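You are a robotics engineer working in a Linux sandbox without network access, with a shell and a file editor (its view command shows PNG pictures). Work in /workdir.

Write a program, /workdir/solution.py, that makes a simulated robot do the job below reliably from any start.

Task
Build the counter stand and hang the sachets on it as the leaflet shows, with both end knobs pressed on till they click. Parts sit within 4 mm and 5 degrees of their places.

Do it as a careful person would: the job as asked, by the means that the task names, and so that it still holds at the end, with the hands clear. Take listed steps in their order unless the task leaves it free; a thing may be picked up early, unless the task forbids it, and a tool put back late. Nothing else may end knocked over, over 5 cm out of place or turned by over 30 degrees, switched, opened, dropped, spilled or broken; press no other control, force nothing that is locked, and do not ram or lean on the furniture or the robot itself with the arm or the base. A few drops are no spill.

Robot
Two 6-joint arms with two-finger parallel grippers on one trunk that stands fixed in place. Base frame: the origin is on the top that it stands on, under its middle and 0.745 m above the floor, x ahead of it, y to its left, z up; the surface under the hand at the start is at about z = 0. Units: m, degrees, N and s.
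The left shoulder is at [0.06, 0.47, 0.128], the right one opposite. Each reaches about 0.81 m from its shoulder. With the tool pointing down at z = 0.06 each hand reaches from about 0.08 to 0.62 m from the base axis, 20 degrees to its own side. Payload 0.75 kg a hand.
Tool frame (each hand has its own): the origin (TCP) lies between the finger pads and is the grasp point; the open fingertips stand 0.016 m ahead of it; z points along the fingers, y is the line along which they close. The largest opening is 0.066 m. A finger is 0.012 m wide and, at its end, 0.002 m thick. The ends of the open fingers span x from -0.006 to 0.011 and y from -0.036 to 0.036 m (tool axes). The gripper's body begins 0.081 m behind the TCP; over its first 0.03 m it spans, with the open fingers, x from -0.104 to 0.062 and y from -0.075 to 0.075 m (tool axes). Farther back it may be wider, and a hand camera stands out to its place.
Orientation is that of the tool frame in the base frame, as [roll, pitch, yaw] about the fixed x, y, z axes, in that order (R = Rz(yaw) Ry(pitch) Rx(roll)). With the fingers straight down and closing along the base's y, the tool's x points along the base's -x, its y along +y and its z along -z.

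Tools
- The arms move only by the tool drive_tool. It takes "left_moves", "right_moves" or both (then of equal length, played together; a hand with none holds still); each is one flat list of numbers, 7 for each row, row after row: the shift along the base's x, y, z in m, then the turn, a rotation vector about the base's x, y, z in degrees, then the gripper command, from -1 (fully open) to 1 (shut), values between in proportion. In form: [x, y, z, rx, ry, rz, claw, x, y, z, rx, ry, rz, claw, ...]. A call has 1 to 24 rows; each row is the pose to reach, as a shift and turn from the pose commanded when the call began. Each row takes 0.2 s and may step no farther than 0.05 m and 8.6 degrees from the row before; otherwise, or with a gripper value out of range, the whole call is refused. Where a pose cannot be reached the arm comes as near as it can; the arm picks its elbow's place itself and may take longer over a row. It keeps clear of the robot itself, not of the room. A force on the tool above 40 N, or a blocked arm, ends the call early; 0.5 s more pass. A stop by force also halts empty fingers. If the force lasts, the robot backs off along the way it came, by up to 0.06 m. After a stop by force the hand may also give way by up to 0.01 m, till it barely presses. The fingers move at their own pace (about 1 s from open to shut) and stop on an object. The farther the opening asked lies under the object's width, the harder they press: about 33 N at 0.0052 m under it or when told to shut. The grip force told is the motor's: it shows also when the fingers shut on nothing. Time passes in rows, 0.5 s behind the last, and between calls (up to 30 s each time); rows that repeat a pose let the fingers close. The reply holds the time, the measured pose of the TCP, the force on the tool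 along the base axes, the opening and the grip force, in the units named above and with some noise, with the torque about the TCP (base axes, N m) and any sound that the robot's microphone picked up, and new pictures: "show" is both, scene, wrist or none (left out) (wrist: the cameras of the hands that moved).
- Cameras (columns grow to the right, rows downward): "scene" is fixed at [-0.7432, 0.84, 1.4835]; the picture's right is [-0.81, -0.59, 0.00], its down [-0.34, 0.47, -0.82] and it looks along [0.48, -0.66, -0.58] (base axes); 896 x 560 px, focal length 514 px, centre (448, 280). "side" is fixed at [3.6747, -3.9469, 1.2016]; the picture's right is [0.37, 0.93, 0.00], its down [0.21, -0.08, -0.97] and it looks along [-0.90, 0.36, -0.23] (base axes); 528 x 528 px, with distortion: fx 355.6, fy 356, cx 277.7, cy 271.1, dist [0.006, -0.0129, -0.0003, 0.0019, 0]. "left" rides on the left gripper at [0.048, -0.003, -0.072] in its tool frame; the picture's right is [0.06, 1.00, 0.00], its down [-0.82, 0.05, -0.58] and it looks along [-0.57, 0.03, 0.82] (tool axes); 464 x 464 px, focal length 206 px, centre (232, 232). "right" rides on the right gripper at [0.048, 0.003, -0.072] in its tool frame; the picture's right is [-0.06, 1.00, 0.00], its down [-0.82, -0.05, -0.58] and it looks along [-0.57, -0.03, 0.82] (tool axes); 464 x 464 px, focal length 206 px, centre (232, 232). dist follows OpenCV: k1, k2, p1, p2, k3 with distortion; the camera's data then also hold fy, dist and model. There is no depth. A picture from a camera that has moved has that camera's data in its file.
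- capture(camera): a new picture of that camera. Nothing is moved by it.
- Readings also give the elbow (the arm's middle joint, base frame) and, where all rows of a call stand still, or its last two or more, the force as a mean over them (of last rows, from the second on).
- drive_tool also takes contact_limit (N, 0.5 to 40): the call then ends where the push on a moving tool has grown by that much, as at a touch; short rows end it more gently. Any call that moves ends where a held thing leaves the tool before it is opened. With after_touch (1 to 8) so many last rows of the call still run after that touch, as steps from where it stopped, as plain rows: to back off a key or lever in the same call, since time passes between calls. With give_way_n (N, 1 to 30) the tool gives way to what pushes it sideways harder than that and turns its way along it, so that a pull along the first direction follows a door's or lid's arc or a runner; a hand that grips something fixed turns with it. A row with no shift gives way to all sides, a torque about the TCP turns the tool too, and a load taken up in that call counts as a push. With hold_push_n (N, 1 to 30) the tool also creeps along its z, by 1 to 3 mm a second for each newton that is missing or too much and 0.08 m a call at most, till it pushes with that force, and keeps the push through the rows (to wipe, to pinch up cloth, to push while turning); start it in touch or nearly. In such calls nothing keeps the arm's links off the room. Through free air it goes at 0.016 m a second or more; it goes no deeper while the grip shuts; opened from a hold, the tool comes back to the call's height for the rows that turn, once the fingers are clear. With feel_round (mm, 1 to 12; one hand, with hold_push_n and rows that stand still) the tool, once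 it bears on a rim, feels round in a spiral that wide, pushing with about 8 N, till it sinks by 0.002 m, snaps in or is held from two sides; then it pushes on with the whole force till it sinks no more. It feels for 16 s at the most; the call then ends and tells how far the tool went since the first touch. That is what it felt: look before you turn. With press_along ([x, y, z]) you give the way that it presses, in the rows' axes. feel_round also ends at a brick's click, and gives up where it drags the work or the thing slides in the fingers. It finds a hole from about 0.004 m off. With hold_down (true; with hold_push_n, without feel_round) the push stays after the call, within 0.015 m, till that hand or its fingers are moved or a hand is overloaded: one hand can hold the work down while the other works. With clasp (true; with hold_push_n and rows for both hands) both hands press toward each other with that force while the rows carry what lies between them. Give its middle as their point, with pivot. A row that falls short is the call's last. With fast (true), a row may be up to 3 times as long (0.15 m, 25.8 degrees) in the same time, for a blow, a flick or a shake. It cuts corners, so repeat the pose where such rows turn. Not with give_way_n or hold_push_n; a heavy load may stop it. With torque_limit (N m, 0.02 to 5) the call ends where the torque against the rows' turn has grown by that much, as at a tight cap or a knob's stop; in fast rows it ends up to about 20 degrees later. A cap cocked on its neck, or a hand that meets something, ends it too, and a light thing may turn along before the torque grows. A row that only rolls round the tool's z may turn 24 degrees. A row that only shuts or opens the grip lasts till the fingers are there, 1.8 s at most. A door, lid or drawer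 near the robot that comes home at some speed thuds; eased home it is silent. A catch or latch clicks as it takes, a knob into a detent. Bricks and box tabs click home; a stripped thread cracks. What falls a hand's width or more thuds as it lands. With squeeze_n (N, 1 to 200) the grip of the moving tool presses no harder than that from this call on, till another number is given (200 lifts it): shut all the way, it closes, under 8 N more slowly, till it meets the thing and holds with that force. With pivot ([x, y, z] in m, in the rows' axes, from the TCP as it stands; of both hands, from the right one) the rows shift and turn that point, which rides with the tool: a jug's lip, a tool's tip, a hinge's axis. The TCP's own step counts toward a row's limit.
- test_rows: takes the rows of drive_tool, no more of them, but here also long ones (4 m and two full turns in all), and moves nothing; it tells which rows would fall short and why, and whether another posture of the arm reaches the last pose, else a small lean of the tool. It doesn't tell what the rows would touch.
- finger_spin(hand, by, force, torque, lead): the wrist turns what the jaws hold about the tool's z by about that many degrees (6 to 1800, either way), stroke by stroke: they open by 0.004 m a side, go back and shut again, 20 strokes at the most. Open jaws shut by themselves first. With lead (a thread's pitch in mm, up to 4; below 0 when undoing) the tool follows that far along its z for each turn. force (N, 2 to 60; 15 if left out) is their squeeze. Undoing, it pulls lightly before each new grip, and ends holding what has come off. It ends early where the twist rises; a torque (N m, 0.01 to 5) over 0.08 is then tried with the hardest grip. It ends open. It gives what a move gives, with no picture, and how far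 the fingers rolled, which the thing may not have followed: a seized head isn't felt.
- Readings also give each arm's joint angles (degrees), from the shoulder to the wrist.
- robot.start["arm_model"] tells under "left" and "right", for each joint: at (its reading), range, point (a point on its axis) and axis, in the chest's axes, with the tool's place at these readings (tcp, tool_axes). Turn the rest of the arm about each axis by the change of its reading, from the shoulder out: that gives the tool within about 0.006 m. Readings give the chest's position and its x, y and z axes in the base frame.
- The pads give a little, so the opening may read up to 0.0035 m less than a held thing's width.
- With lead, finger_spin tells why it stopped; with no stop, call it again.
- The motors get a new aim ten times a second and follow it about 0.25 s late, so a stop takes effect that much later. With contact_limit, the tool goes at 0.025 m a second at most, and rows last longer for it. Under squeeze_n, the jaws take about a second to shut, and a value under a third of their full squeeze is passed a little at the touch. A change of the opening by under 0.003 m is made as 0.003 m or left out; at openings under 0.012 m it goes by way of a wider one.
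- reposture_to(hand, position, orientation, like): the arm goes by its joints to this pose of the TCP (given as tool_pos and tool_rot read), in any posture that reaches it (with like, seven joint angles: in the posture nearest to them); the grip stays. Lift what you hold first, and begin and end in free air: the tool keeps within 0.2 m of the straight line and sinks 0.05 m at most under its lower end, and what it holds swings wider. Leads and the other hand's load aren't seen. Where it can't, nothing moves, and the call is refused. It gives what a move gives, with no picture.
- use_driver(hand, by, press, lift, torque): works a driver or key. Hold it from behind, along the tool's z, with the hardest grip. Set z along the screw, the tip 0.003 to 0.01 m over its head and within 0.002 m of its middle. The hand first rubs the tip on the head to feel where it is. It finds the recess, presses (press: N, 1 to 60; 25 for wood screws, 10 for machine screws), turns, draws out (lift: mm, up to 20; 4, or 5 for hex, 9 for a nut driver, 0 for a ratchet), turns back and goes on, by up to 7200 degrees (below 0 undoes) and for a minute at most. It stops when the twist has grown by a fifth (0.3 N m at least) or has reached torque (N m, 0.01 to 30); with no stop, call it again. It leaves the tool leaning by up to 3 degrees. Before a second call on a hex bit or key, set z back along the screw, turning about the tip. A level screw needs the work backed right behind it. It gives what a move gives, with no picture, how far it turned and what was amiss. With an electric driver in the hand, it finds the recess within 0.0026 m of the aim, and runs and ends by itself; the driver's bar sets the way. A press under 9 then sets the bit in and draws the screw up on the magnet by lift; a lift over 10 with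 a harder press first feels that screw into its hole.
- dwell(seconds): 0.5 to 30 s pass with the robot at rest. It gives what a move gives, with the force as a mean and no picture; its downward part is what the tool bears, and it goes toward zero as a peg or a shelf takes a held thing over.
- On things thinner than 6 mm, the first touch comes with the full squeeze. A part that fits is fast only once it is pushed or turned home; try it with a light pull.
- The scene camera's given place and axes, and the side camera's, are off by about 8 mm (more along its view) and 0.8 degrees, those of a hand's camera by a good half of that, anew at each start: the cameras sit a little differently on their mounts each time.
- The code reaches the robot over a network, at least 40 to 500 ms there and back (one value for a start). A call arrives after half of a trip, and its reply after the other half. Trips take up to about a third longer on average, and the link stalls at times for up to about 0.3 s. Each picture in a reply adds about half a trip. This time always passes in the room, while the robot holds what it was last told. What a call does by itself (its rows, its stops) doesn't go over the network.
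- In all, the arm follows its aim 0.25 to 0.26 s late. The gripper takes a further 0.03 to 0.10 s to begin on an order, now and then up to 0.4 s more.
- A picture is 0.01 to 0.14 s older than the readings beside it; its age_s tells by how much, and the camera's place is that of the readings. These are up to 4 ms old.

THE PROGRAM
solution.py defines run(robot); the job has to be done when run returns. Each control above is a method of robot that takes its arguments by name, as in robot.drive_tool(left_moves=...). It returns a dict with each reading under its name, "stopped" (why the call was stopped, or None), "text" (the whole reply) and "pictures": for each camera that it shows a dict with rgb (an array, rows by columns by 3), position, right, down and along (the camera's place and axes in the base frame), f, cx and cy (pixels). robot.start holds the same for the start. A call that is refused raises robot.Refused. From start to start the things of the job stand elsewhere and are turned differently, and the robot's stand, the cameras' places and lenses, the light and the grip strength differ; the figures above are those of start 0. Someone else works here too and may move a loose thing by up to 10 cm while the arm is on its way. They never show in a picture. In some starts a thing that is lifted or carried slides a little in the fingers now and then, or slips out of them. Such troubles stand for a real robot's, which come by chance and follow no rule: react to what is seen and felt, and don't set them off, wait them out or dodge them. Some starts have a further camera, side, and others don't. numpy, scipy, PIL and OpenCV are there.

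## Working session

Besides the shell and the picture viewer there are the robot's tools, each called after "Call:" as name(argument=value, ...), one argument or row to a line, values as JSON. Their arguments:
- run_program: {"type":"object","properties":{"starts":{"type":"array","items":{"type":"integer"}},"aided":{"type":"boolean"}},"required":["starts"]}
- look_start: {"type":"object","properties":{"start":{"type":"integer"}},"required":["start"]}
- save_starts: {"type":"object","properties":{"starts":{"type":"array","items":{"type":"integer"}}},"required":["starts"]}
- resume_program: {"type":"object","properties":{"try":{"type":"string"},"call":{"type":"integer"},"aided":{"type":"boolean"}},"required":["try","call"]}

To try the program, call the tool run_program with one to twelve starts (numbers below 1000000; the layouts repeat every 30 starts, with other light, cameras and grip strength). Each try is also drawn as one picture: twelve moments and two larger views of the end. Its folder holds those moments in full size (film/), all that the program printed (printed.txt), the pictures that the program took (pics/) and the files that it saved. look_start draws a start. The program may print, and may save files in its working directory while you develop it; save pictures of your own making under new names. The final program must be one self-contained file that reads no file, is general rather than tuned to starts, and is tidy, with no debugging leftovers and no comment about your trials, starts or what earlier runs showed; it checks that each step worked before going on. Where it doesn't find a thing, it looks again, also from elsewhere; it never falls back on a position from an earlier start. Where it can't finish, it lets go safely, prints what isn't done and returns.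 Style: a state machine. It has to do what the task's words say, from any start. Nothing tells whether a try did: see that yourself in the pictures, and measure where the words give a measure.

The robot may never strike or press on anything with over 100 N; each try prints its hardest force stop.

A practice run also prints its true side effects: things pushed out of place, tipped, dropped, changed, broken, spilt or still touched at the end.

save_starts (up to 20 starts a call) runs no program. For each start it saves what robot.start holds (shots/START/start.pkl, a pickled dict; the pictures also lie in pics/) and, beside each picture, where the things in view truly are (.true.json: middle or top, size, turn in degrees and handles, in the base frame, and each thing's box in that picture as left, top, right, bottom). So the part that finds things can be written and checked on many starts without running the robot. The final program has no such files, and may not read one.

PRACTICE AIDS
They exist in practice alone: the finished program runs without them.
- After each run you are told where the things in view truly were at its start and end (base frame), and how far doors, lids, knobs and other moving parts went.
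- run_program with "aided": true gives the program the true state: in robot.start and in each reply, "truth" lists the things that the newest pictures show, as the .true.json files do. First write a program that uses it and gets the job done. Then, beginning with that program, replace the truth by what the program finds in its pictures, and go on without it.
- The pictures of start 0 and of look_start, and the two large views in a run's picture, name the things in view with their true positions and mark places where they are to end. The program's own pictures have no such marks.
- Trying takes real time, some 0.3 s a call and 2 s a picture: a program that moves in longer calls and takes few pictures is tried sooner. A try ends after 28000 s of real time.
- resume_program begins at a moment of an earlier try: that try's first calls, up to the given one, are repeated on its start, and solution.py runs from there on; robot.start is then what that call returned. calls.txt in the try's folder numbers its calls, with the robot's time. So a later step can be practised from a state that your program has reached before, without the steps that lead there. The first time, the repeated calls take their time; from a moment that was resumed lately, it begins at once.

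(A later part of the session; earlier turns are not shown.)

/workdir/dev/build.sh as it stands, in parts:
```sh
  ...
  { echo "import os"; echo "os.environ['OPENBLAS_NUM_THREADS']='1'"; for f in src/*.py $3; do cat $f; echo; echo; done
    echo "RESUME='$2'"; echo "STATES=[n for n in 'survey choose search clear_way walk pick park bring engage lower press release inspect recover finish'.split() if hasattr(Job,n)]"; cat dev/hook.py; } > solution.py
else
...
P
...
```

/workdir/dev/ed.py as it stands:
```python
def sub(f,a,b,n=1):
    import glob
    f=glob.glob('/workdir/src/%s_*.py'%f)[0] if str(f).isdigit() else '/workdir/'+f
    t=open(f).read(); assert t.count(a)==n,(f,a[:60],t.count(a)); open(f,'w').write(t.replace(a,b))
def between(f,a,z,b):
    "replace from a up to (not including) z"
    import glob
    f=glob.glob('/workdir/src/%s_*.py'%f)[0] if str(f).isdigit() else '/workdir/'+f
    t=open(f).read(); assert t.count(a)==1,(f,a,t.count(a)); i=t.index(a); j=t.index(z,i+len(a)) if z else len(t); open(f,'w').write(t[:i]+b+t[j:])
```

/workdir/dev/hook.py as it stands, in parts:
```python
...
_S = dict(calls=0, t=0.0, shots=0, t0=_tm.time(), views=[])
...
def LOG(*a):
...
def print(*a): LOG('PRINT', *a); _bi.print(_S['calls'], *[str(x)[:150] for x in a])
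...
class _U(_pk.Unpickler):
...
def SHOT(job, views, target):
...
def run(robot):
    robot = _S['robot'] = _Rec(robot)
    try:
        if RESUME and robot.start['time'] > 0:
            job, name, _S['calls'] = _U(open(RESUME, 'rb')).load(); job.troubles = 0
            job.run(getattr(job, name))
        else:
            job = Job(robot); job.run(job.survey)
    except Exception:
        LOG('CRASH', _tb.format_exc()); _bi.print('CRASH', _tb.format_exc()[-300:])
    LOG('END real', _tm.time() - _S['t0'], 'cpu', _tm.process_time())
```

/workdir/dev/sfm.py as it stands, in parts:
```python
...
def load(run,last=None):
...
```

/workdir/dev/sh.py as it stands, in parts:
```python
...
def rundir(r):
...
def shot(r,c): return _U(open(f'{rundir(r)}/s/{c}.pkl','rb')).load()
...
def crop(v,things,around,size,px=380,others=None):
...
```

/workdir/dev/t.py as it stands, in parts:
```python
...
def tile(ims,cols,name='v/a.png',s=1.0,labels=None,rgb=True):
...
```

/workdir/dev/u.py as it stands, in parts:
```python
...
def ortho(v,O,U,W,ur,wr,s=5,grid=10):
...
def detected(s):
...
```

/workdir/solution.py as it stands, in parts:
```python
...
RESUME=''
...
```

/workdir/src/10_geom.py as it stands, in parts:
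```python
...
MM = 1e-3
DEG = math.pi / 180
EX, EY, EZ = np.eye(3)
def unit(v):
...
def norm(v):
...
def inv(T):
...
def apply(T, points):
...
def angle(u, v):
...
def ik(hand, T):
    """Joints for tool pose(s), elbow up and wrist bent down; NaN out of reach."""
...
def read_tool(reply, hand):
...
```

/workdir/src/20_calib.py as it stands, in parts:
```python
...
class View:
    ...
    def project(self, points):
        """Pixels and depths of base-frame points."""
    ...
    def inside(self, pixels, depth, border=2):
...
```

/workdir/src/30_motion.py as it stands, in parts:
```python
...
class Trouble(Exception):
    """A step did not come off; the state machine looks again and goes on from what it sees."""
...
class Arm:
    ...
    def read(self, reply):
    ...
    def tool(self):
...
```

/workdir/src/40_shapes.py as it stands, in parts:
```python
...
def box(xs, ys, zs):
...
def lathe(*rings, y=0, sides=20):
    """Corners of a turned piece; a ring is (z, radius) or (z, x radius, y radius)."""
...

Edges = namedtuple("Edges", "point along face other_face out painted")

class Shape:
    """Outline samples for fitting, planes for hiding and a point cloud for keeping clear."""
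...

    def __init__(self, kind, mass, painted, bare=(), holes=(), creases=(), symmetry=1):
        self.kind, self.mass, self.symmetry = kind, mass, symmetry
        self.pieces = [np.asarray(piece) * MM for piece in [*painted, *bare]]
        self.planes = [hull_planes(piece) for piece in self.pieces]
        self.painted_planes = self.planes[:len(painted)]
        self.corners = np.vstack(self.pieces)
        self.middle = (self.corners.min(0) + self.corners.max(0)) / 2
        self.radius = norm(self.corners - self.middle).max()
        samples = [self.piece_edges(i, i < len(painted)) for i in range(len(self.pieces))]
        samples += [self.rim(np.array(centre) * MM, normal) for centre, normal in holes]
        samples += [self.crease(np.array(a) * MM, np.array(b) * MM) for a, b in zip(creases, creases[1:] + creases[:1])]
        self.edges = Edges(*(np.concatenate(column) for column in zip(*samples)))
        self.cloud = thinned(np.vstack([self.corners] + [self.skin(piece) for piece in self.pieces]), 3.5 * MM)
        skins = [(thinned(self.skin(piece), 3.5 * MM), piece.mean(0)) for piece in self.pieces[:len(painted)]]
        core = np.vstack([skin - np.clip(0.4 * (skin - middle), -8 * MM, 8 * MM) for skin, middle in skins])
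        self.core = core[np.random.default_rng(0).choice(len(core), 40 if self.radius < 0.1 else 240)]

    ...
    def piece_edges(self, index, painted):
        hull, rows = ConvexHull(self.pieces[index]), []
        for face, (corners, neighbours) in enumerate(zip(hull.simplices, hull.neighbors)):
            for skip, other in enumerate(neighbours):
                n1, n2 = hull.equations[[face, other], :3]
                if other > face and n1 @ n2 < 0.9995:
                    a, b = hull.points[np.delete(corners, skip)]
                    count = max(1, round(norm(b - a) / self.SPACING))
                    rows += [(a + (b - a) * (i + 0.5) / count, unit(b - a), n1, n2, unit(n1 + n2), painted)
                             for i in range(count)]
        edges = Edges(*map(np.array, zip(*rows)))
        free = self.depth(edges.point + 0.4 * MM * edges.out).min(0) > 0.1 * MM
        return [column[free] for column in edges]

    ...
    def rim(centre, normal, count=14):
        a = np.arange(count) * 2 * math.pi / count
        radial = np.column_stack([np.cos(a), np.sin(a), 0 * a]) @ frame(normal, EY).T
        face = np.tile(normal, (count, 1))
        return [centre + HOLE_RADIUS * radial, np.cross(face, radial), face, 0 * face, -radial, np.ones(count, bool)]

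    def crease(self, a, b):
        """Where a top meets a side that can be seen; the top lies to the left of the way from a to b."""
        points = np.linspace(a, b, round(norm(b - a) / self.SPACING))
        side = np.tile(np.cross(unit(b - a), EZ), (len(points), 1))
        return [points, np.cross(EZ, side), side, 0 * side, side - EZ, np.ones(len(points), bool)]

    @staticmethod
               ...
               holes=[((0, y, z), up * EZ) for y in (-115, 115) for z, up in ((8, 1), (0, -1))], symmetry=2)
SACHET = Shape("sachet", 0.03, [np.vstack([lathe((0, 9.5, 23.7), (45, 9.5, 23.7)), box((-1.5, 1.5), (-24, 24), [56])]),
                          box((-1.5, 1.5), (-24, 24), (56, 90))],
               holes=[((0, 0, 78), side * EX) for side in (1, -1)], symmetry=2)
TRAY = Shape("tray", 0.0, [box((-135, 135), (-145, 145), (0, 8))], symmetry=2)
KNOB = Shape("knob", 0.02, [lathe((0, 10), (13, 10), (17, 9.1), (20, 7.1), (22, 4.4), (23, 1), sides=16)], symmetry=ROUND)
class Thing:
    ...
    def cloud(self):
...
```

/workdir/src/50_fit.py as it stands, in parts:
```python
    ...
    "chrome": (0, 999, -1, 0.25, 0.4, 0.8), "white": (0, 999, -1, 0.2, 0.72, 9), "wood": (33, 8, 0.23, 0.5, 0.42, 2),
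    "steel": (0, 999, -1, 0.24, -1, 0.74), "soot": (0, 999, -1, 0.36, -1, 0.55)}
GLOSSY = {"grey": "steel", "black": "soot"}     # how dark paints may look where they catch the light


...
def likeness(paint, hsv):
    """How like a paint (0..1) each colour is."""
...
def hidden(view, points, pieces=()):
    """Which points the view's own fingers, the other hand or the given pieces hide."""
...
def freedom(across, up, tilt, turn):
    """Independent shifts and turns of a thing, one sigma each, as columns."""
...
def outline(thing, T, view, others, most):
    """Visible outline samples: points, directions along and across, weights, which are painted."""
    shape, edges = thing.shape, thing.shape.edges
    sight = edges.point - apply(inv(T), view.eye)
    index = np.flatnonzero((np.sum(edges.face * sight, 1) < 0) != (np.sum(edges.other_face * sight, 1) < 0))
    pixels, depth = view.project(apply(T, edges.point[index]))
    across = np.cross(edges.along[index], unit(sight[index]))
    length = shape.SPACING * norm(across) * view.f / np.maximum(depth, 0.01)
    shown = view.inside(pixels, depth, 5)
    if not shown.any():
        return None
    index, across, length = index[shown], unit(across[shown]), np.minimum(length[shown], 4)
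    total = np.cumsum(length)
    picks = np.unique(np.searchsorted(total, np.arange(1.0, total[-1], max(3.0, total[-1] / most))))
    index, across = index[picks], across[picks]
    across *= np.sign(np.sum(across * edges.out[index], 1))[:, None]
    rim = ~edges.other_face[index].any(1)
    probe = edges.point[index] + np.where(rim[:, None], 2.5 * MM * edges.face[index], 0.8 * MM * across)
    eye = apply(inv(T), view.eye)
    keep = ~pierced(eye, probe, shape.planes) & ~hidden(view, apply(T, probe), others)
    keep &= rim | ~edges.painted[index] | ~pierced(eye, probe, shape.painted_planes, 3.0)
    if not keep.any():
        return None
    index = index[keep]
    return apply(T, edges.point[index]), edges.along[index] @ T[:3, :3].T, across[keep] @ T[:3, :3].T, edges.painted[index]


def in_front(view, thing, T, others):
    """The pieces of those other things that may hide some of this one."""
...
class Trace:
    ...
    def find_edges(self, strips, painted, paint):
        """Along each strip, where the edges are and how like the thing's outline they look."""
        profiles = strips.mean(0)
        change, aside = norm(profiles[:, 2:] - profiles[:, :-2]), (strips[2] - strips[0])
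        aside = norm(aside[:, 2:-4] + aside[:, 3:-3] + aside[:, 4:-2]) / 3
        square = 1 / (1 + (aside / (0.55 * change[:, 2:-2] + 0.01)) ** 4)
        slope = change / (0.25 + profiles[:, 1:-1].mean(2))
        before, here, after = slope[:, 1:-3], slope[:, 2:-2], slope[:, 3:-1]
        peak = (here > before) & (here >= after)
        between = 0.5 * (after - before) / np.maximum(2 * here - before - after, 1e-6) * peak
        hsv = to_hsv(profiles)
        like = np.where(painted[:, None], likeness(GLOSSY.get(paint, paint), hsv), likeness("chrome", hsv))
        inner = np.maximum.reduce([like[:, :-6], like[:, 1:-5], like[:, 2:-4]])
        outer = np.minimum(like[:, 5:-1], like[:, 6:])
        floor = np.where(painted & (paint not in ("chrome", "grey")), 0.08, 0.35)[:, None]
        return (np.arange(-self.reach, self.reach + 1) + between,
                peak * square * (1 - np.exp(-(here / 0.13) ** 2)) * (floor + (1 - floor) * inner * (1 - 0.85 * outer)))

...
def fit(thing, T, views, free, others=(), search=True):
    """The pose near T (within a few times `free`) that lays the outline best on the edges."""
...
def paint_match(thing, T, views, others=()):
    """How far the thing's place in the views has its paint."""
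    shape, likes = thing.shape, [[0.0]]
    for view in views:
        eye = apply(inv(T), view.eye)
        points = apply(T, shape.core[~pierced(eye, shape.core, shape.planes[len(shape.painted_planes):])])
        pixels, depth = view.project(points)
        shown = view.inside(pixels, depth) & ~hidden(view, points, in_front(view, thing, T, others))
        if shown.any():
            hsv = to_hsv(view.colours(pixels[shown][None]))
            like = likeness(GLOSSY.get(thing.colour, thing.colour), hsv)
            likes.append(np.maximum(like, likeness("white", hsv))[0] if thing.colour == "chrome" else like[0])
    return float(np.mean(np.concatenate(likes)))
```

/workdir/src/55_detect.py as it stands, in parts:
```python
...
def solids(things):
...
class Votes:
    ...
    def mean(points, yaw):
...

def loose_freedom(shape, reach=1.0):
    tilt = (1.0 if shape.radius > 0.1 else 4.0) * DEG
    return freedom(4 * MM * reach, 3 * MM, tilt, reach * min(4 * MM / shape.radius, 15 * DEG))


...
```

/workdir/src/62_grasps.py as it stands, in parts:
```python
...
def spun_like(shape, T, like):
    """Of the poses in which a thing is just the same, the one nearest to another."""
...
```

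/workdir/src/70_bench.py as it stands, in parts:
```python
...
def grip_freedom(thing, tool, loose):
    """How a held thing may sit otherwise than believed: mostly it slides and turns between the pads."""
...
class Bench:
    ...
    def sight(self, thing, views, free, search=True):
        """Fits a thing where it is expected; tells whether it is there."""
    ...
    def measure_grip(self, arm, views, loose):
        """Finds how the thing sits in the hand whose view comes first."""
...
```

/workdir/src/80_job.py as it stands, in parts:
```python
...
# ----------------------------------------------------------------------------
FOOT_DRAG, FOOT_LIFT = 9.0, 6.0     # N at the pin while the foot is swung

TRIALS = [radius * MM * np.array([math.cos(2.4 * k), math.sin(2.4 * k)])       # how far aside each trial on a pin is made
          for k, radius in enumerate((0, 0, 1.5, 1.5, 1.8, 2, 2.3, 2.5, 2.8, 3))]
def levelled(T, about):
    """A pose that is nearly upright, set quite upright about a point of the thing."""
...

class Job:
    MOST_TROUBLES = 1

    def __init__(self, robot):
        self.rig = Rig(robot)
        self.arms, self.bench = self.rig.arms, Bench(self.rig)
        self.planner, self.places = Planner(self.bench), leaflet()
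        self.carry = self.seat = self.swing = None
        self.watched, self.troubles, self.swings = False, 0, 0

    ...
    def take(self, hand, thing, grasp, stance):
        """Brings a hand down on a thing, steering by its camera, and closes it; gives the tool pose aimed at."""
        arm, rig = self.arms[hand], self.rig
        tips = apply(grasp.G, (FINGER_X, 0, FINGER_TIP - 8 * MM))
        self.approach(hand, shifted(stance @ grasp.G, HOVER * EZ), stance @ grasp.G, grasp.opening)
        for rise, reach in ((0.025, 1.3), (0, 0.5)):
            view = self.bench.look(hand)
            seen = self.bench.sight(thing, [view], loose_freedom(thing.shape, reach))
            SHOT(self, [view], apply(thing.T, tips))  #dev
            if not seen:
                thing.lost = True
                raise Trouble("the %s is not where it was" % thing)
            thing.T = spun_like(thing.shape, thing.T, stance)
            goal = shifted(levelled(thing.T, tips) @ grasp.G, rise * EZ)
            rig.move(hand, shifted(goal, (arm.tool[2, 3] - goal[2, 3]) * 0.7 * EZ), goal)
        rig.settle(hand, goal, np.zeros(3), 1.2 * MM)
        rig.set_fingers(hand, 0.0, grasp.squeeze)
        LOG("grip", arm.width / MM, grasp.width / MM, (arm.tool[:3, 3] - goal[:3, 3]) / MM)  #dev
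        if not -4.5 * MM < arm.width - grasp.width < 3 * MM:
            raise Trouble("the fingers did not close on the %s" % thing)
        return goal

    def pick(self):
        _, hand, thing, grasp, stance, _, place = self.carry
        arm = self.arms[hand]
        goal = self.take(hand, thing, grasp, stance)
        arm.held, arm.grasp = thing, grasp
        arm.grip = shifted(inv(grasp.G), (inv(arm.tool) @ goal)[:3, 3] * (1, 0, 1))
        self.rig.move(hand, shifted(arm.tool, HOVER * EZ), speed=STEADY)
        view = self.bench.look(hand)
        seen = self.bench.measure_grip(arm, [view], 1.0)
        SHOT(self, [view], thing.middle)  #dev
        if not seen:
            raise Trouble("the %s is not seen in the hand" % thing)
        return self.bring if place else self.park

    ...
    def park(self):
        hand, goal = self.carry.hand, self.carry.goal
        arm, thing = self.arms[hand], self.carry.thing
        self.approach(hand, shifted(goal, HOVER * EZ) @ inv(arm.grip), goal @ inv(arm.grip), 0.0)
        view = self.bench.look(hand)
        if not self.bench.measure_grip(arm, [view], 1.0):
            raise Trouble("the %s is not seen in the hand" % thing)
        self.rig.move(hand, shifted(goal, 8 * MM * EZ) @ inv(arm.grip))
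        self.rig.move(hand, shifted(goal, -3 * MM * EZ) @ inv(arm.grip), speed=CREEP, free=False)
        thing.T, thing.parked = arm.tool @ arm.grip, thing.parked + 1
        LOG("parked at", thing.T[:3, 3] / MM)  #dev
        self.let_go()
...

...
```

View /workdir/v/a.png

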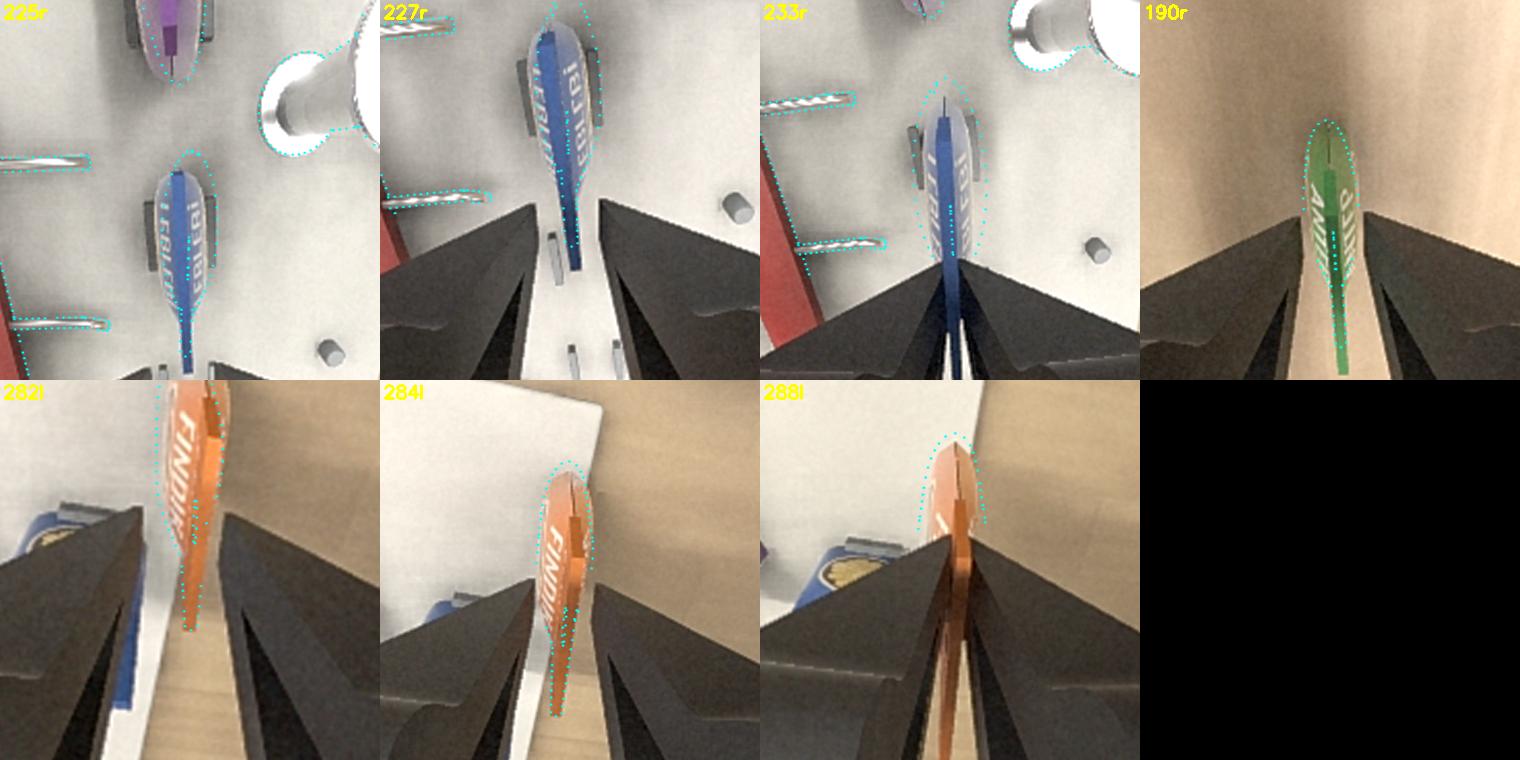

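```bash
cd /workdir; cat dev/u.py | head -120; cat > /tmp/a.py <<'E'
exec(open('/workdir/dev/sh.py').read().split("if __name__")[0])
ims=[]
for r,c in [('019_9',227),('019_9',248),('019_9',264),('019_9',279),('019_1',223),('019_1',45)]:
    try: D=shot(r,c)
    except Exception as e: print(e); continue
    t=D['carry'].thing
    for v in D['views'][::-1][:1+(c in(248,279))]:
        ims.append(crop(v,[t],t.middle,0.06,others=solids(D['things'])))
tile(ims,4)
E
python /tmp/a.py
```

```text
import os
os.environ['OPENBLAS_NUM_THREADS']='1'
exec(open('/workdir/dev/t.py').read())
for _f in sorted(glob.glob('/workdir/src/[1-8]*.py')): exec(compile(open(_f).read(),_f,'exec'))
import time,sys
def LOG(*a): pass
def SHOT(*a): pass
def load_views(run,models=None):
    L=pickle.load(open(f'/workdir/runs/{run}/log.pkl','rb'))
    P=[(i,h,r) for i,(n,k,r) in enumerate(L) for h in HANDS if h in r.get('pictures',{}) and h+'_width' in r]
    if models is None:
        models={}
        for h in HANDS:
            M=np.array([inv(read_tool(r,h))@read_camera(r['pictures'][h]) for i,g,r in P if g==h])
            models[h]=ArmModel(h,pose(M[:,:3,3].mean(0),Rotation.from_matrix(M[:,:3,:3]).mean().as_matrix()))
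    V=[]
    for i,h,r in P: V.append(View(models[h],r['pictures'][h],r[h+'_width'])); V[-1].i=i
    return models,V
def showp(models):
    for h,m in models.items():
        p=m.params; print(h[0],'off',np.round(p[:6]/DEG,2),'tilt',np.round(p[6:8]/DEG,2),'sh',np.round(p[8:11]/MM,1),'cam',np.round(p[11:14]/MM,1),np.round(p[14:17]/DEG,2),'flex',np.round(p[17:]/DEG,2))
def ortho(v,O,U,W,ur,wr,s=5,grid=10):
    "image of the plane O+u*U+w*W (mm ranges), s px/mm, w upward"
    u=np.arange(ur[0]*s,ur[1]*s)/s; w=np.arange(wr[1]*s,wr[0]*s,-1)/s
    P=np.array(O)+u[None,:,None]*MM*np.array(U)+w[:,None,None]*MM*np.array(W)
    px,_=v.project(P); im=cv2.remap(v.rgb,px[...,0].astype('f4'),px[...,1].astype('f4'),cv2.INTER_CUBIC); o=im.copy()
    for a in range(-300,1200,grid):
        if ur[0]<=a<ur[1]: x=int((a-ur[0])*s); cv2.line(o,(x,0),(x,9999),(0,255,255),1); cv2.putText(im,str(a),(x-6,im.shape[0]-3),0,.38,(0,0,255),1)
        if wr[0]<=a<wr[1]: y=int((wr[1]-a)*s); cv2.line(o,(0,y),(9999,y),(0,255,255),1); cv2.putText(im,str(a),(0,y+4),0,.38,(0,0,255),1)
    return cv2.addWeighted(im,.75,o,.25,0)
def tri(obs):
    A=np.zeros((3,3));b=np.zeros(3)
    for v,p in obs: d=v.rays(p); M=np.eye(3)-np.outer(d,d); A+=M;b+=M@v.eye
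    X=np.linalg.solve(A,b); return X
def load_cal(run,cal=None):
    C=pickle.load(open(f'/workdir/runs/{cal or run}/cal.pkl','rb')); models={h:ArmModel(h,C[h][0]) for h in C}
    for h in C: models[h].params=C[h][1]
    return load_views(run,models)

import zlib
def records(run,pix=True):
    f=open(f'/workdir/runs/{run}/rec.pkl','rb'); L=[]
    while True:
        try: L.append(pickle.load(f))
        except EOFError: break
    if pix:
        P={}
        for p in glob.glob(f'/workdir/runs/{run}/pics/*.png'):
            if 'left' in p or 'right' in p:
                im=np.ascontiguousarray(cv2.imread(p)[...,::-1]); P[zlib.crc32(im.tobytes())]=im
        for n,k,r in L:
            if n!='note':
                for c,p in (r.get('pictures') or {}).items(): p['rgb']=P.get(p['rgb'])
    return L
def rec_views(run):
    L=records(run); P=[(i,h,r) for i,(n,k,r) in enumerate(L) if n not in('note','start') for h in HANDS if h in (r.get('pictures') or {})]
    models={}
    for h in HANDS:
        M=np.array([inv(read_tool(r,h))@read_camera(r['pictures'][h]) for i,g,r in P if g==h and h+'_tool_pos' in r])
        models[h]=ArmModel(h,pose(M[:,:3,3].mean(0),Rotation.from_matrix(M[:,:3,:3]).mean().as_matrix()))
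    V=[]
    for i,h,r in P: V.append(View(models[h],r['pictures'][h],r.get(h+'_width',.066))); V[-1].i=i
    return models,V
def truth(s): return json.load(open(f'/workdir/shots/{s%30}/pics/000_scene.true.json'))['things']
def survey(s):
    C=pickle.load(open(f'/workdir/cache/{s}.pkl','rb')); models={h:ArmModel(h,C['mount'][h]) for h in HANDS}
    for h in HANDS: models[h].params=C['params'][h].copy()
    return models,[View(models[h],p,w) for h,p,w in C['pics']],C
LAY=list(range(30))+[32]
def balance_all(V):
    for h in HANDS:
        W=[v for v in V if v.hand==h]
        if not W: continue
        g=WOOD/np.median(np.vstack([wood_samples(v,1) for v in W]),0)
        for v in W: balance(v,g)
def overlay(v,things,s=3,around=None,size=None,others=()):
    im=cv2.resize(np.uint8(255*np.clip(v.rgb*v.gain/255,0,1)**.8),None,fx=s,fy=s,interpolation=cv2.INTER_CUBIC)
    for t in things:
        o=outline(t,t.T,v,in_front(v,t,t.T,others),400)
        if o is None: continue
        for p in (v.project(o[0])[0]+.5)*s-.5: cv2.circle(im,tuple(np.int32(np.round(p*8))),6,(0,255,255),-1,cv2.LINE_AA,3)
    if around is not None:
        c,z=v.project(np.array(around)); r=int(size*v.f/max(z,.03)*s); c=np.int32(c*s)
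        im=cv2.resize(cv2.getRectSubPix(im,(2*r,2*r),(float(c[0]),float(c[1]))),(300,300),interpolation=cv2.INTER_AREA if r>150 else cv2.INTER_CUBIC)
    return im
COL={'hazelnut':'orange','pistachio':'green','chickpea':'blue','raisin':'purple'}
def match_truth(t,TR):
    L=[r for r in TR if t.shape.kind in r['name'] and COL.get(r['name'].split()[0],t.colour)==t.colour]
    if not L: return None
    return min(L,key=lambda r:norm(np.array(r['centre'])-t.middle))
def compare(t,TR):
    r=match_truth(t,TR)
    if r is None: return None
    d=(t.middle-np.array(r['centre']))/MM; tilt=angle(t.T[:3,2],EZ)/DEG-r['tilt']
    dy=wrap(yaw_of(-t.T[:3,1])-(r['yaw']+180)*DEG)/DEG
    if t.shape.symmetry==2: dy=(dy+90)%180-90
    if t.shape.symmetry==0: dy=0
    return d,tilt,dy
SH={s.kind:s for s in (FOOT,RAIL,HEADER,SACHET,POST,KNOB,TRAY)}
def detected(s):
    m,V,C=survey(s); D=pickle.load(open(f'/workdir/cache/d{s}.pkl','rb'))
    for h in m: m[h].params=D['params'][h].copy()
    for v in V: v.place()
    balance_all(V)
    return m,V,[Thing(SH[k],c,T) for k,c,T in D['things']],D
def topview(V,things=(),where=None,z=.008,fine=3):
    A=np.array([np.dstack([flattened(v,np.uint8(np.clip(v.rgb*v.gain,0,255)),z,fine,cv2.INTER_LINEAR),flattened(v,clear_pixels(v),z,fine)]) for v in V])
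    S=np.where(A[...,3:]>0,A[...,:3].astype(np.uint16),999); S.sort(0); n=(A[...,3]>0).sum(0)
    im=np.ascontiguousarray(np.uint8(np.minimum(np.take_along_axis(S,(n//2)[None,...,None].clip(0,len(V)-1),0)[0],255)))
    if where is not None:
        w=cv2.resize(np.uint8(where),None,fx=fine,fy=fine,interpolation=0); im[w-cv2.erode(w,np.ones((3,3)))>0]=(255,0,255)
    for t in things:
        for p in t.shape.pieces:
            c=(apply(t.T,p)[:,:2]-GRID_LOW[:2])/CELL*fine
            cv2.polylines(im,[cv2.convexHull(np.int32(np.round(c[:,::-1]*8)))],True,(0,255,255),1,cv2.LINE_AA,3)
    return np.ascontiguousarray(im[::-1,::-1])
```

View /workdir/v/a.png

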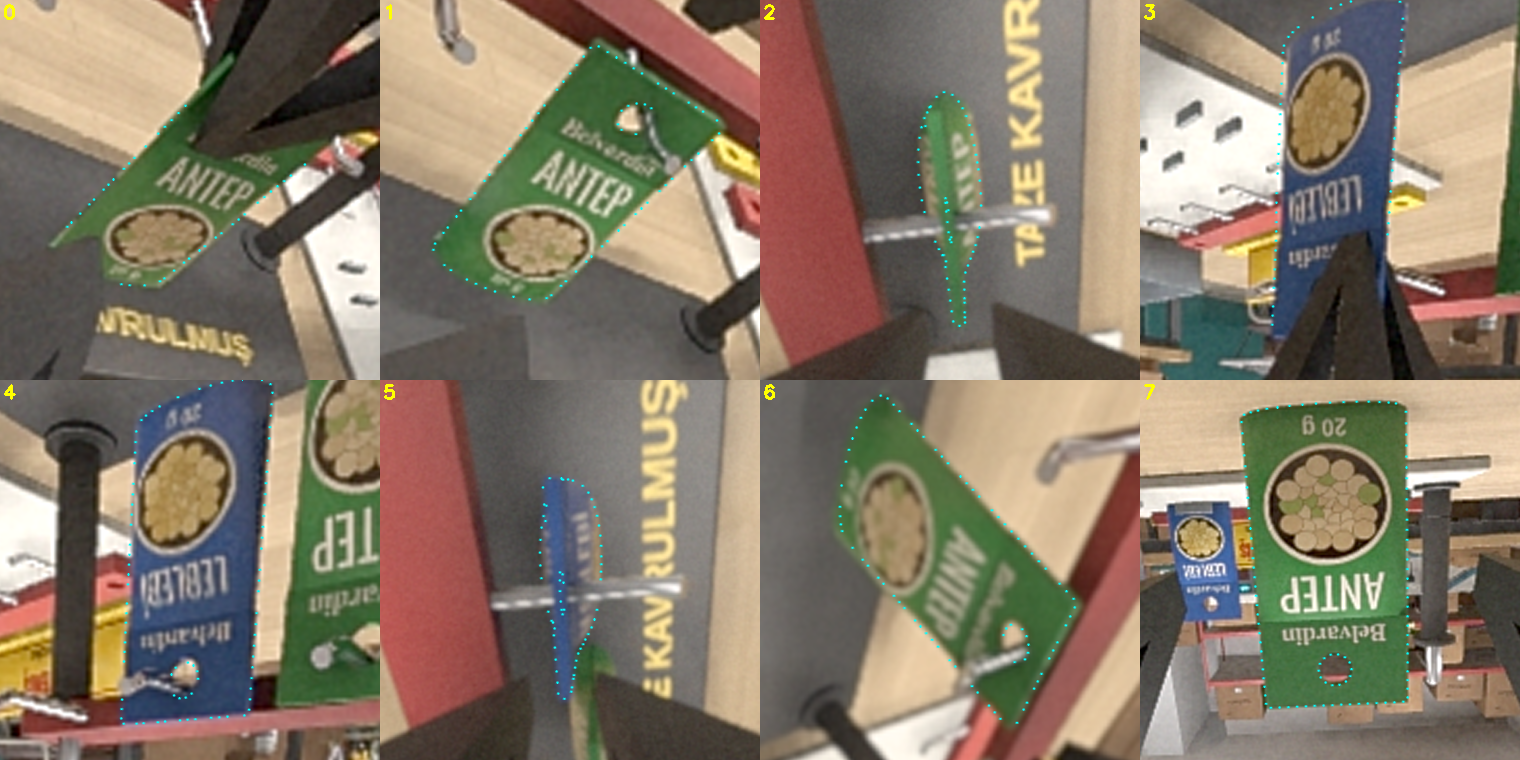

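```bash
cd /workdir; cat > /tmp/e.py <<'E'
exec(open('dev/ed.py').read())
sub(50,'''    "steel": (0, 999, -1, 0.24, -1, 0.74), "soot": (0, 999, -1, 0.36, -1, 0.55)}
GLOSSY = {"grey": "steel", "black": "soot"}     # how dark paints may look where they catch the light
''','''    "steel": (0, 999, -1, 0.24, -1, 0.74), "soot": (0, 999, -1, 0.36, -1, 0.55), "peach": (19, 8, 0.2, 2, 0.3, 2),
    "mint": (115, 45, 0.12, 2, 0.12, 2), "sky": (224, 26, 0.1, 2, 0.12, 2), "lilac": (295, 36, 0.1, 2, 0.12, 2)}
GLOSSY = {"grey": "steel", "black": "soot"}     # how dark paints may look where they catch the light
PALE = {"orange": "peach", "green": "mint", "blue": "sky", "purple": "lilac"}     # how foil looks at a grazing angle
''')
sub(50,'''        inner = np.maximum.reduce([like[:, :-6], like[:, 1:-5], like[:, 2:-4]])
        outer = np.minimum(like[:, 5:-1], like[:, 6:])
''','''        outer = np.minimum(like[:, 5:-1], like[:, 6:])
        like = np.maximum(like, 0.7 * likeness(PALE[paint], hsv)) if paint in PALE else like
        inner = np.maximum.reduce([like[:, :-6], like[:, 1:-5], like[:, 2:-4]])
''')
E
python /tmp/e.py
cat > /tmp/a.py <<'E'
exec(open('/workdir/dev/sh.py').read().split("if __name__")[0])
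data=[]
for r in ('019_1','019_9','019_24'):
    for l in open(rundir(r)+'/log.txt'):
        w=l.split()
        if len(w)>8 and w[2]=='sight' and w[4]=='sachet' and float(w[-1])<20:
            D=shot(r,int(w[0])); t=D['carry'].thing
            data.append((r,int(w[0]),D['views'],t,solids(D['things'])))
print(len(data))
def mk(prof,top=56,w=23.7):
    return Shape("sachet",.03,[np.vstack([lathe(*[(z,a,w) for z,a in prof]), box((-1.5, 1.5), (-24, 24), [top])]),box((-1.5, 1.5), (-24, 24), (top, 90))],holes=[((0, 0, 78), side * EX) for side in (1, -1)], symmetry=2)
for name,S in [('old',mk([(0,9.5),(45,9.5)])),('a',mk([(0,9.5),(30,9.5)])),('b',mk([(0,9.5),(20,9.5),(42,6.5)],58)),('c',mk([(0,9.5),(10,9.5),(40,6)],58)),('d',mk([(0,9.5),(40,5)],58)),('e',mk([(0,8),(25,9.5),(45,6)],58)),('f',mk([(0,8),(30,8),(45,6)],58)),('g',mk([(0,9.5),(20,9.5),(42,6.5)],58,22.5))]:
    sc=[]
    for r,c,V,t,oth in data:
        t.shape=S
        f=fit(t,t.T,V,loose_freedom(S,.5),oth); sc.append(f.score)
    print(name,np.mean(sc).round(3),np.round(np.array(sc)*100).astype(int))
E
python /tmp/a.py
```

```text
Traceback (most recent call last):
  File "/tmp/a.py", line 7, in <module>
    D=shot(r,int(w[0])); t=D['carry'].thing
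  File "<string>", line 10, in shot
FileNotFoundError: [Errno 2] No such file or directory: '/workdir/runs/019_start1/s/40.pkl'
```

```bash
cd /workdir; sed -i 's/and float(w\[-1\])<20:/and float(w[-1])<20 and os.path.exists(rundir(r)+"\/s\/%s.pkl"%w[0]):/' /tmp/a.py; python /tmp/a.py
```

```text
16
old 0.382 [80 33 44 39 32 31 32 38 27 32 34 30 36 41 52 31]
a 0.409 [79 43 50 35 40 33 33 33 26 33 43 33 27 52 60 36]
b 0.395 [80 47 48 37 33 38 20 33 35 34 31 32 18 51 54 41]
c 0.416 [79 45 48 38 37 36 21 39 42 46 46 36 17 49 52 32]
d 0.427 [79 48 49 47 30 37 32 38 46 44 36 30 35 45 54 35]
e 0.41 [80 48 46 47 34 35 38 32 34 44 34 31  9 50 58 36]
f 0.428 [82 49 44 57 34 35 15 38 37 40 49 34 27 49 53 43]
g 0.404 [81 50 47 29 38 36  8 37 38 32 36 34 30 50 55 45]
```

```bash
cd /workdir; cat > /tmp/a.py <<'E'
exec(open('/workdir/dev/u.py').read())
C=[]
for s in range(0,30,2):
    m,V,th,D=detected(s)
    for t in th:
        if t.shape is SACHET:
            for v in V:
                d=apply(inv(t.T),v.eye)-t.shape.middle; px,z=v.project(t.middle)
                if v.inside(px,z,50) and abs(unit(d)[0])<.12 and abs(unit(d)[2])<.8 and not hidden(v,t.cloud()[::40],in_front(v,t,t.T,solids(th))).mean()>.2: C.append((norm(d)/ (1-unit(d)[2]**2)**.5,s,t,v,d))
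C.sort(key=lambda c:c[0]); print(len(C),[(round(c[0],2),c[1]) for c in C[:8]])
tile([ortho(v,t.T[:3,3],t.T[:3,0],t.T[:3,2],(-22,22),(-30,110),4) for _,s,t,v,d in C[:8]],8)
E
python /tmp/a.py
```

```text
201 [(np.float64(0.53), 10), (np.float64(0.54), 22), (np.float64(0.54), 8), (np.float64(0.55), 24), (np.float64(0.55), 16), (np.float64(0.56), 22), (np.float64(0.56), 6), (np.float64(0.56), 4)]
```

View /workdir/v/a.png

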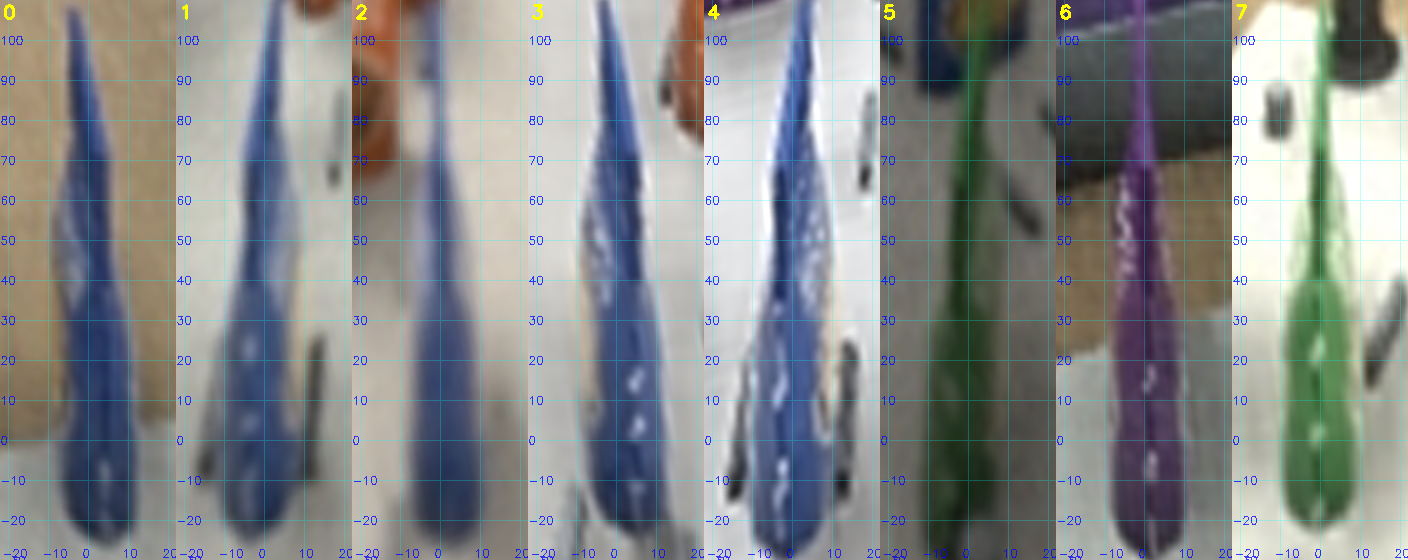

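```bash
cd /workdir; cat > /tmp/e.py <<'E'
exec(open('dev/ed.py').read())
sub(40,'''Edges = namedtuple("Edges", "point along face other_face out painted")''','''Edges = namedtuple("Edges", "point along face other_face out painted bold")     # bold ones show against the own paint''')
sub(40,"holes=(), creases=(), symmetry=1):","holes=(), creases=(), crest=(), symmetry=1):")
sub(40,'''        samples += [self.crease(np.array(a) * MM, np.array(b) * MM) for a, b in zip(creases, creases[1:] + creases[:1])]
''','''        for corners, edge in ((creases, self.crease), (crest, self.crest)):
            samples += [edge(np.array(a) * MM, np.array(b) * MM) for a, b in zip(corners, corners[1:] + corners[:1])]
''')
sub(40,"unit(n1 + n2), painted)","unit(n1 + n2), painted, False)")
sub(40,"0 * face, -radial, np.ones(count, bool)]","0 * face, -radial, *np.ones((2, count), bool)]")
sub(40,'''side, 0 * side, side - EZ, np.ones(len(points), bool)]
''','''side, 0 * side, side - EZ, *np.ones((2, len(points)), bool)]

    def crest(self, a, b):
        """An edge of a narrow top, which stands out from the sides when these are seen at a grazing angle."""
        points = np.linspace(a, b, max(round(norm(b - a) / self.SPACING), 3) + 2)[1:-1]
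        side = np.tile(np.cross(unit(b - a), EZ), (len(points), 1))
        return [points, np.cross(EZ, side), 0 * side + EZ, unit(side - 0.2 * EZ), side, *np.ones((2, len(points)), bool)]
''')
between(40,'SACHET = Shape(','TRAY = Shape','''SACHET = Shape("sachet", 0.03, [np.vstack([lathe((0, 8.8, 23.7), (25, 8.6, 23.7), (45, 6.4, 23.7)), box((-1.5, 1.5), (-24, 24), [58])]),
                                box((-1.5, 1.5), (-24, 24), (58, 90))],
               holes=[((0, 0, 78), side * EX) for side in (1, -1)],
               crest=((-1.5, -24, 90), (1.5, -24, 90), (1.5, 24, 90), (-1.5, 24, 90)), symmetry=2)
''')
sub(50,"keep &= rim | ~edges.painted[index] |","keep &= edges.bold[index] | ~edges.painted[index] |")
sub(50,'''            like = likeness(GLOSSY.get(thing.colour, thing.colour), hsv)
''','''            like = likeness({**GLOSSY, **PALE}.get(thing.colour, thing.colour), hsv)
''')
sub(55,'''def loose_freedom(shape, reach=1.0):''','''def loose_freedom(shape, reach=1.0, up=3 * MM):''')
sub(55,"freedom(4 * MM * reach, 3 * MM, tilt","freedom(4 * MM * reach, up, tilt")
E
python /tmp/e.py
cat > /tmp/a.py <<'E'
exec(open('/workdir/dev/sh.py').read().split("if __name__")[0])
ims=[]
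for r in ('019_1','019_9'):
    for l in open(rundir(r)+'/log.txt'):
        w=l.split()
        if len(w)>8 and w[2]=='sight' and w[4]=='sachet' and float(w[-1])<20 and os.path.exists(rundir(r)+"/s/%s.pkl"%w[0]):
            D=shot(r,int(w[0])); t=D['carry'].thing; V=D['views']; oth=solids(D['things'])
            g,held=D['grips'][V[0].hand]
            if held: t.T=spun_like(SACHET,V[0].tool@inv(D['carry'].grasp.G),t.T)
            f=fit(t,t.T,V,grip_freedom(t,V[0].tool,1) if held else loose_freedom(SACHET,1,1.2*MM),oth)
            print(r,w[0],'H' if held else ' ','%.2f'%f.score,f.count,'%.2f'%paint_match(t,f.T,V,oth),np.round(apply(inv(t.T)@f.T,(0,0,80*MM))/MM-(0,0,80),1),'%.1f'%(angle(f.T[:3,2],EZ)/DEG))
            t.T=f.T; ims.append(crop(V[0],[t],apply(t.T,(0,0,.07)),0.04,280,others=oth))
tile(ims[1:],5)
E
python /tmp/a.py
```

```text
019_1 45   0.83 70 0.42 [-0.2  0.1 -0. ] 0.6
019_1 188   0.60 70 0.85 [0.2 3.7 0.1] 1.6
019_1 190   0.56 70 0.78 [-0.1 -1.2 -0.1] 3.0
019_1 194 H 0.35 13 0.42 [-0.2  0.3 -0. ] 5.9
019_1 225   0.46 73 0.94 [1.2 4.3 1.3] 0.3
019_1 227   0.52 70 0.86 [-1.3 -7.1  0.5] 5.9
019_1 233 H 0.29 45 0.55 [-1.4 -2.9 -1.3] 4.1
019_9 211   0.44 72 0.88 [1.5 6.1 0.4] 3.3
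019_9 213   0.38 71 0.90 [ 0.2 -8.7  0.2] 8.6
019_9 220 H 0.35 44 0.72 [-0.4 -2.  -0.8] 5.3
019_9 251   0.53 71 0.97 [-2.1 -0.8  1.4] 2.7
019_9 253   0.37 75 0.72 [ 2.1 -3.8  0.2] 3.8
019_9 258 H 0.48 44 0.62 [-0.2 -1.5 -0.1] 4.0
019_9 282   0.54 62 0.98 [1.3 0.  0.2] 0.6
019_9 284   0.57 69 0.97 [-0.3 -0.3  0.1] 3.4
019_9 288 H 0.38 12 0.91 [-0.2  0.7  0.4] 2.2
```

View /workdir/v/a.png

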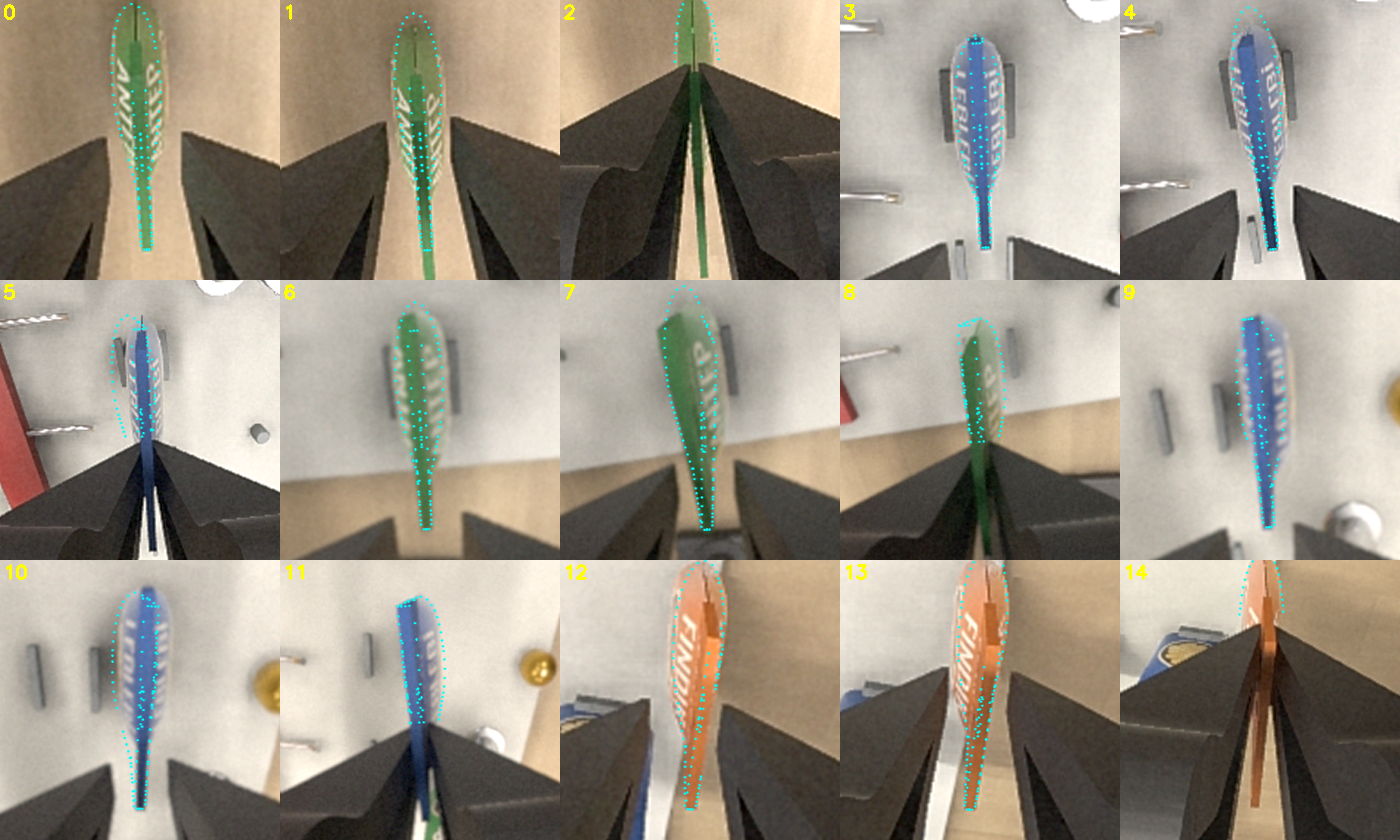

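```bash
cd /workdir; cat > /tmp/e.py <<'E'
exec(open('dev/ed.py').read())
sub(55,'''def loose_freedom(shape, reach=1.0, up=3 * MM):
    tilt = (1.0 if shape.radius > 0.1 else 4.0) * DEG
    return freedom(4 * MM * reach, up, tilt, reach * min(4 * MM / shape.radius, 15 * DEG))''','''def loose_freedom(shape, reach=1.0, rest=1.0):
    """How a loose thing may lie otherwise than believed: `reach` is for its place, `rest` for its height and tilt."""
    tilt = (1.0 if shape.radius > 0.1 else 4.0) * DEG
    return freedom(4 * MM * reach, 3 * MM * rest, tilt * rest, reach * min(4 * MM / shape.radius, 15 * DEG))''')
sub(80,'''            seen = self.bench.sight(thing, [view], loose_freedom(thing.shape, reach))
''','''            thing.T = levelled(thing.T, thing.shape.middle)
            seen = self.bench.sight(thing, [view], loose_freedom(thing.shape, reach, 0.3))
''')
sub(80,'''        if not -4.5 * MM < arm.width - grasp.width < 3 * MM:
            raise Trouble("the fingers did not close on the %s" % thing)
        return goal
''','''        if not gripping(arm, grasp):
            raise Trouble("the fingers did not close on the %s" % thing)
        return goal
''')
sub(80,'''        seen = self.bench.measure_grip(arm, [view], 1.0)
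        SHOT(self, [view], thing.middle)  #dev
        if not seen:
            raise Trouble("the %s is not seen in the hand" % thing)
''','''        self.bench.measure_grip(arm, [view], 0.5 if thing.shape is SACHET and not grasp.lying else 1.0)
        SHOT(self, [view], thing.middle)  #dev
        if not gripping(arm, grasp):
            raise Trouble("the %s did not stay in the hand" % thing)
''')
sub(80,'''        if not self.bench.measure_grip(arm, [view], 1.0):
            raise Trouble("the %s is not seen in the hand" % thing)
''','''        self.bench.measure_grip(arm, [view], 0.5 if thing.shape is SACHET and not arm.grasp.lying else 1.0)
''')
sub(80,'''class Job:
''','''def gripping(arm, grasp):
    return max(grasp.width - 4.5 * MM, 0.8 * MM) < arm.width < grasp.width + 3 * MM


class Job:
''')
sub(80,'''FOOT_DRAG, FOOT_LIFT = 9.0, 6.0     # N at the pin while the foot is swung

''','''FOOT_DRAG, FOOT_LIFT = 9.0, 6.0     # N at the pin while the foot is swung
''')
sub('dev/hook.py','''        if RESUME and robot.start['time'] > 0:
            job, name, _S['calls'] = _U(open(RESUME, 'rb')).load(); job.troubles = 0''','''        if RESUME and robot.start['time'] > 0:
            best = min(RESUME.split(','), key=lambda p: sum(np.abs(a.q - ik(h, read_tool(robot.start, h))).sum() for h, a in _U(open(p, 'rb')).load()[0].arms.items())) if ',' in RESUME else RESUME
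            job, name, _S['calls'] = _U(open(best, 'rb')).load(); job.troubles = 0; LOG('resumed', best)''')
E
python /tmp/e.py; sed -i 's/loose_freedom(SACHET,1,1.2\*MM)/loose_freedom(SACHET,1,.3)/; s/            f=fit(t/            if not held: t.T=turned(t.T,swing(t.T[:3,2],EZ),t.middle)\n            f=fit(t/; s/grip_freedom(t,V\[0\].tool,1)/grip_freedom(t,V[0].tool,.5)/; s/,oth)$/,oth,not held)/' /tmp/a.py; python /tmp/a.py; ls runs/019_start1/c runs/019_start9/c | tr '\n' ' '; sh dev/build.sh dev /workdir/runs/019_start1/c/223.pkl,/workdir/runs/019_start9/c/279.pkl
```

```text
019_1 45   0.83 70 0.42 [-0.2 -0.   0. ] 0.2
019_1 188   0.60 69 0.80 [-0.4  2.6  0.3] 1.0
019_1 190   0.58 73 0.83 [-0.5 -3.8 -0. ] 1.0
019_1 194 H 0.36 14 0.44 [-0.1  0.2  0.1] 5.9
019_1 225   0.48 73 0.91 [2.2 4.8 0.5] 0.3
019_1 227   0.38 72 0.88 [-3.2  4.3 -0. ] 0.6
019_1 233 H 0.22 44 0.61 [0.2 0.3 0.1] 1.0
019_9 211   0.47 74 0.87 [3.1 3.6 0. ] 1.2
019_9 213   0.49 66 0.82 [-0.5 -6.2 -0.1] 0.9
019_9 220 H 0.31 47 0.75 [-0.3 -0.1  0.1] 4.2
019_9 251   0.51 71 0.98 [-4.1  0.7  0.3] 2.2
019_9 253   0.28 74 0.76 [ 4.5 -1.7 -0.1] 1.3
019_9 258 H 0.40 47 0.69 [-0.2 -0.3  0.3] 4.7
019_9 282   0.49 60 0.97 [ 2.4 -1.   0.3] 0.2
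019_9 284   0.58 70 0.91 [-0.4  1.5 -0. ] 0.9
019_9 288 H 0.40 11 0.89 [-0.2  0.6  0.4] 2.3
runs/019_start1/c: 106.pkl 115.pkl 123.pkl 138.pkl 145.pkl 15.pkl 154.pkl 163.pkl 178.pkl 185.pkl 194.pkl 201.pkl 216.pkl 223.pkl 27.pkl 36.pkl 45.pkl 57.pkl 69.pkl 77.pkl 84.pkl 99.pkl  runs/019_start9/c: 104.pkl 15.pkl 167.pkl 174.pkl 183.pkl 192.pkl 201.pkl 208.pkl 220.pkl 229.pkl 241.pkl 248.pkl 258.pkl 266.pkl 272.pkl 279.pkl 30.pkl 38.pkl 45.pkl 58.pkl 66.pkl 74.pkl 80.pkl 87.pkl 96.pkl 2435 solution.py
```

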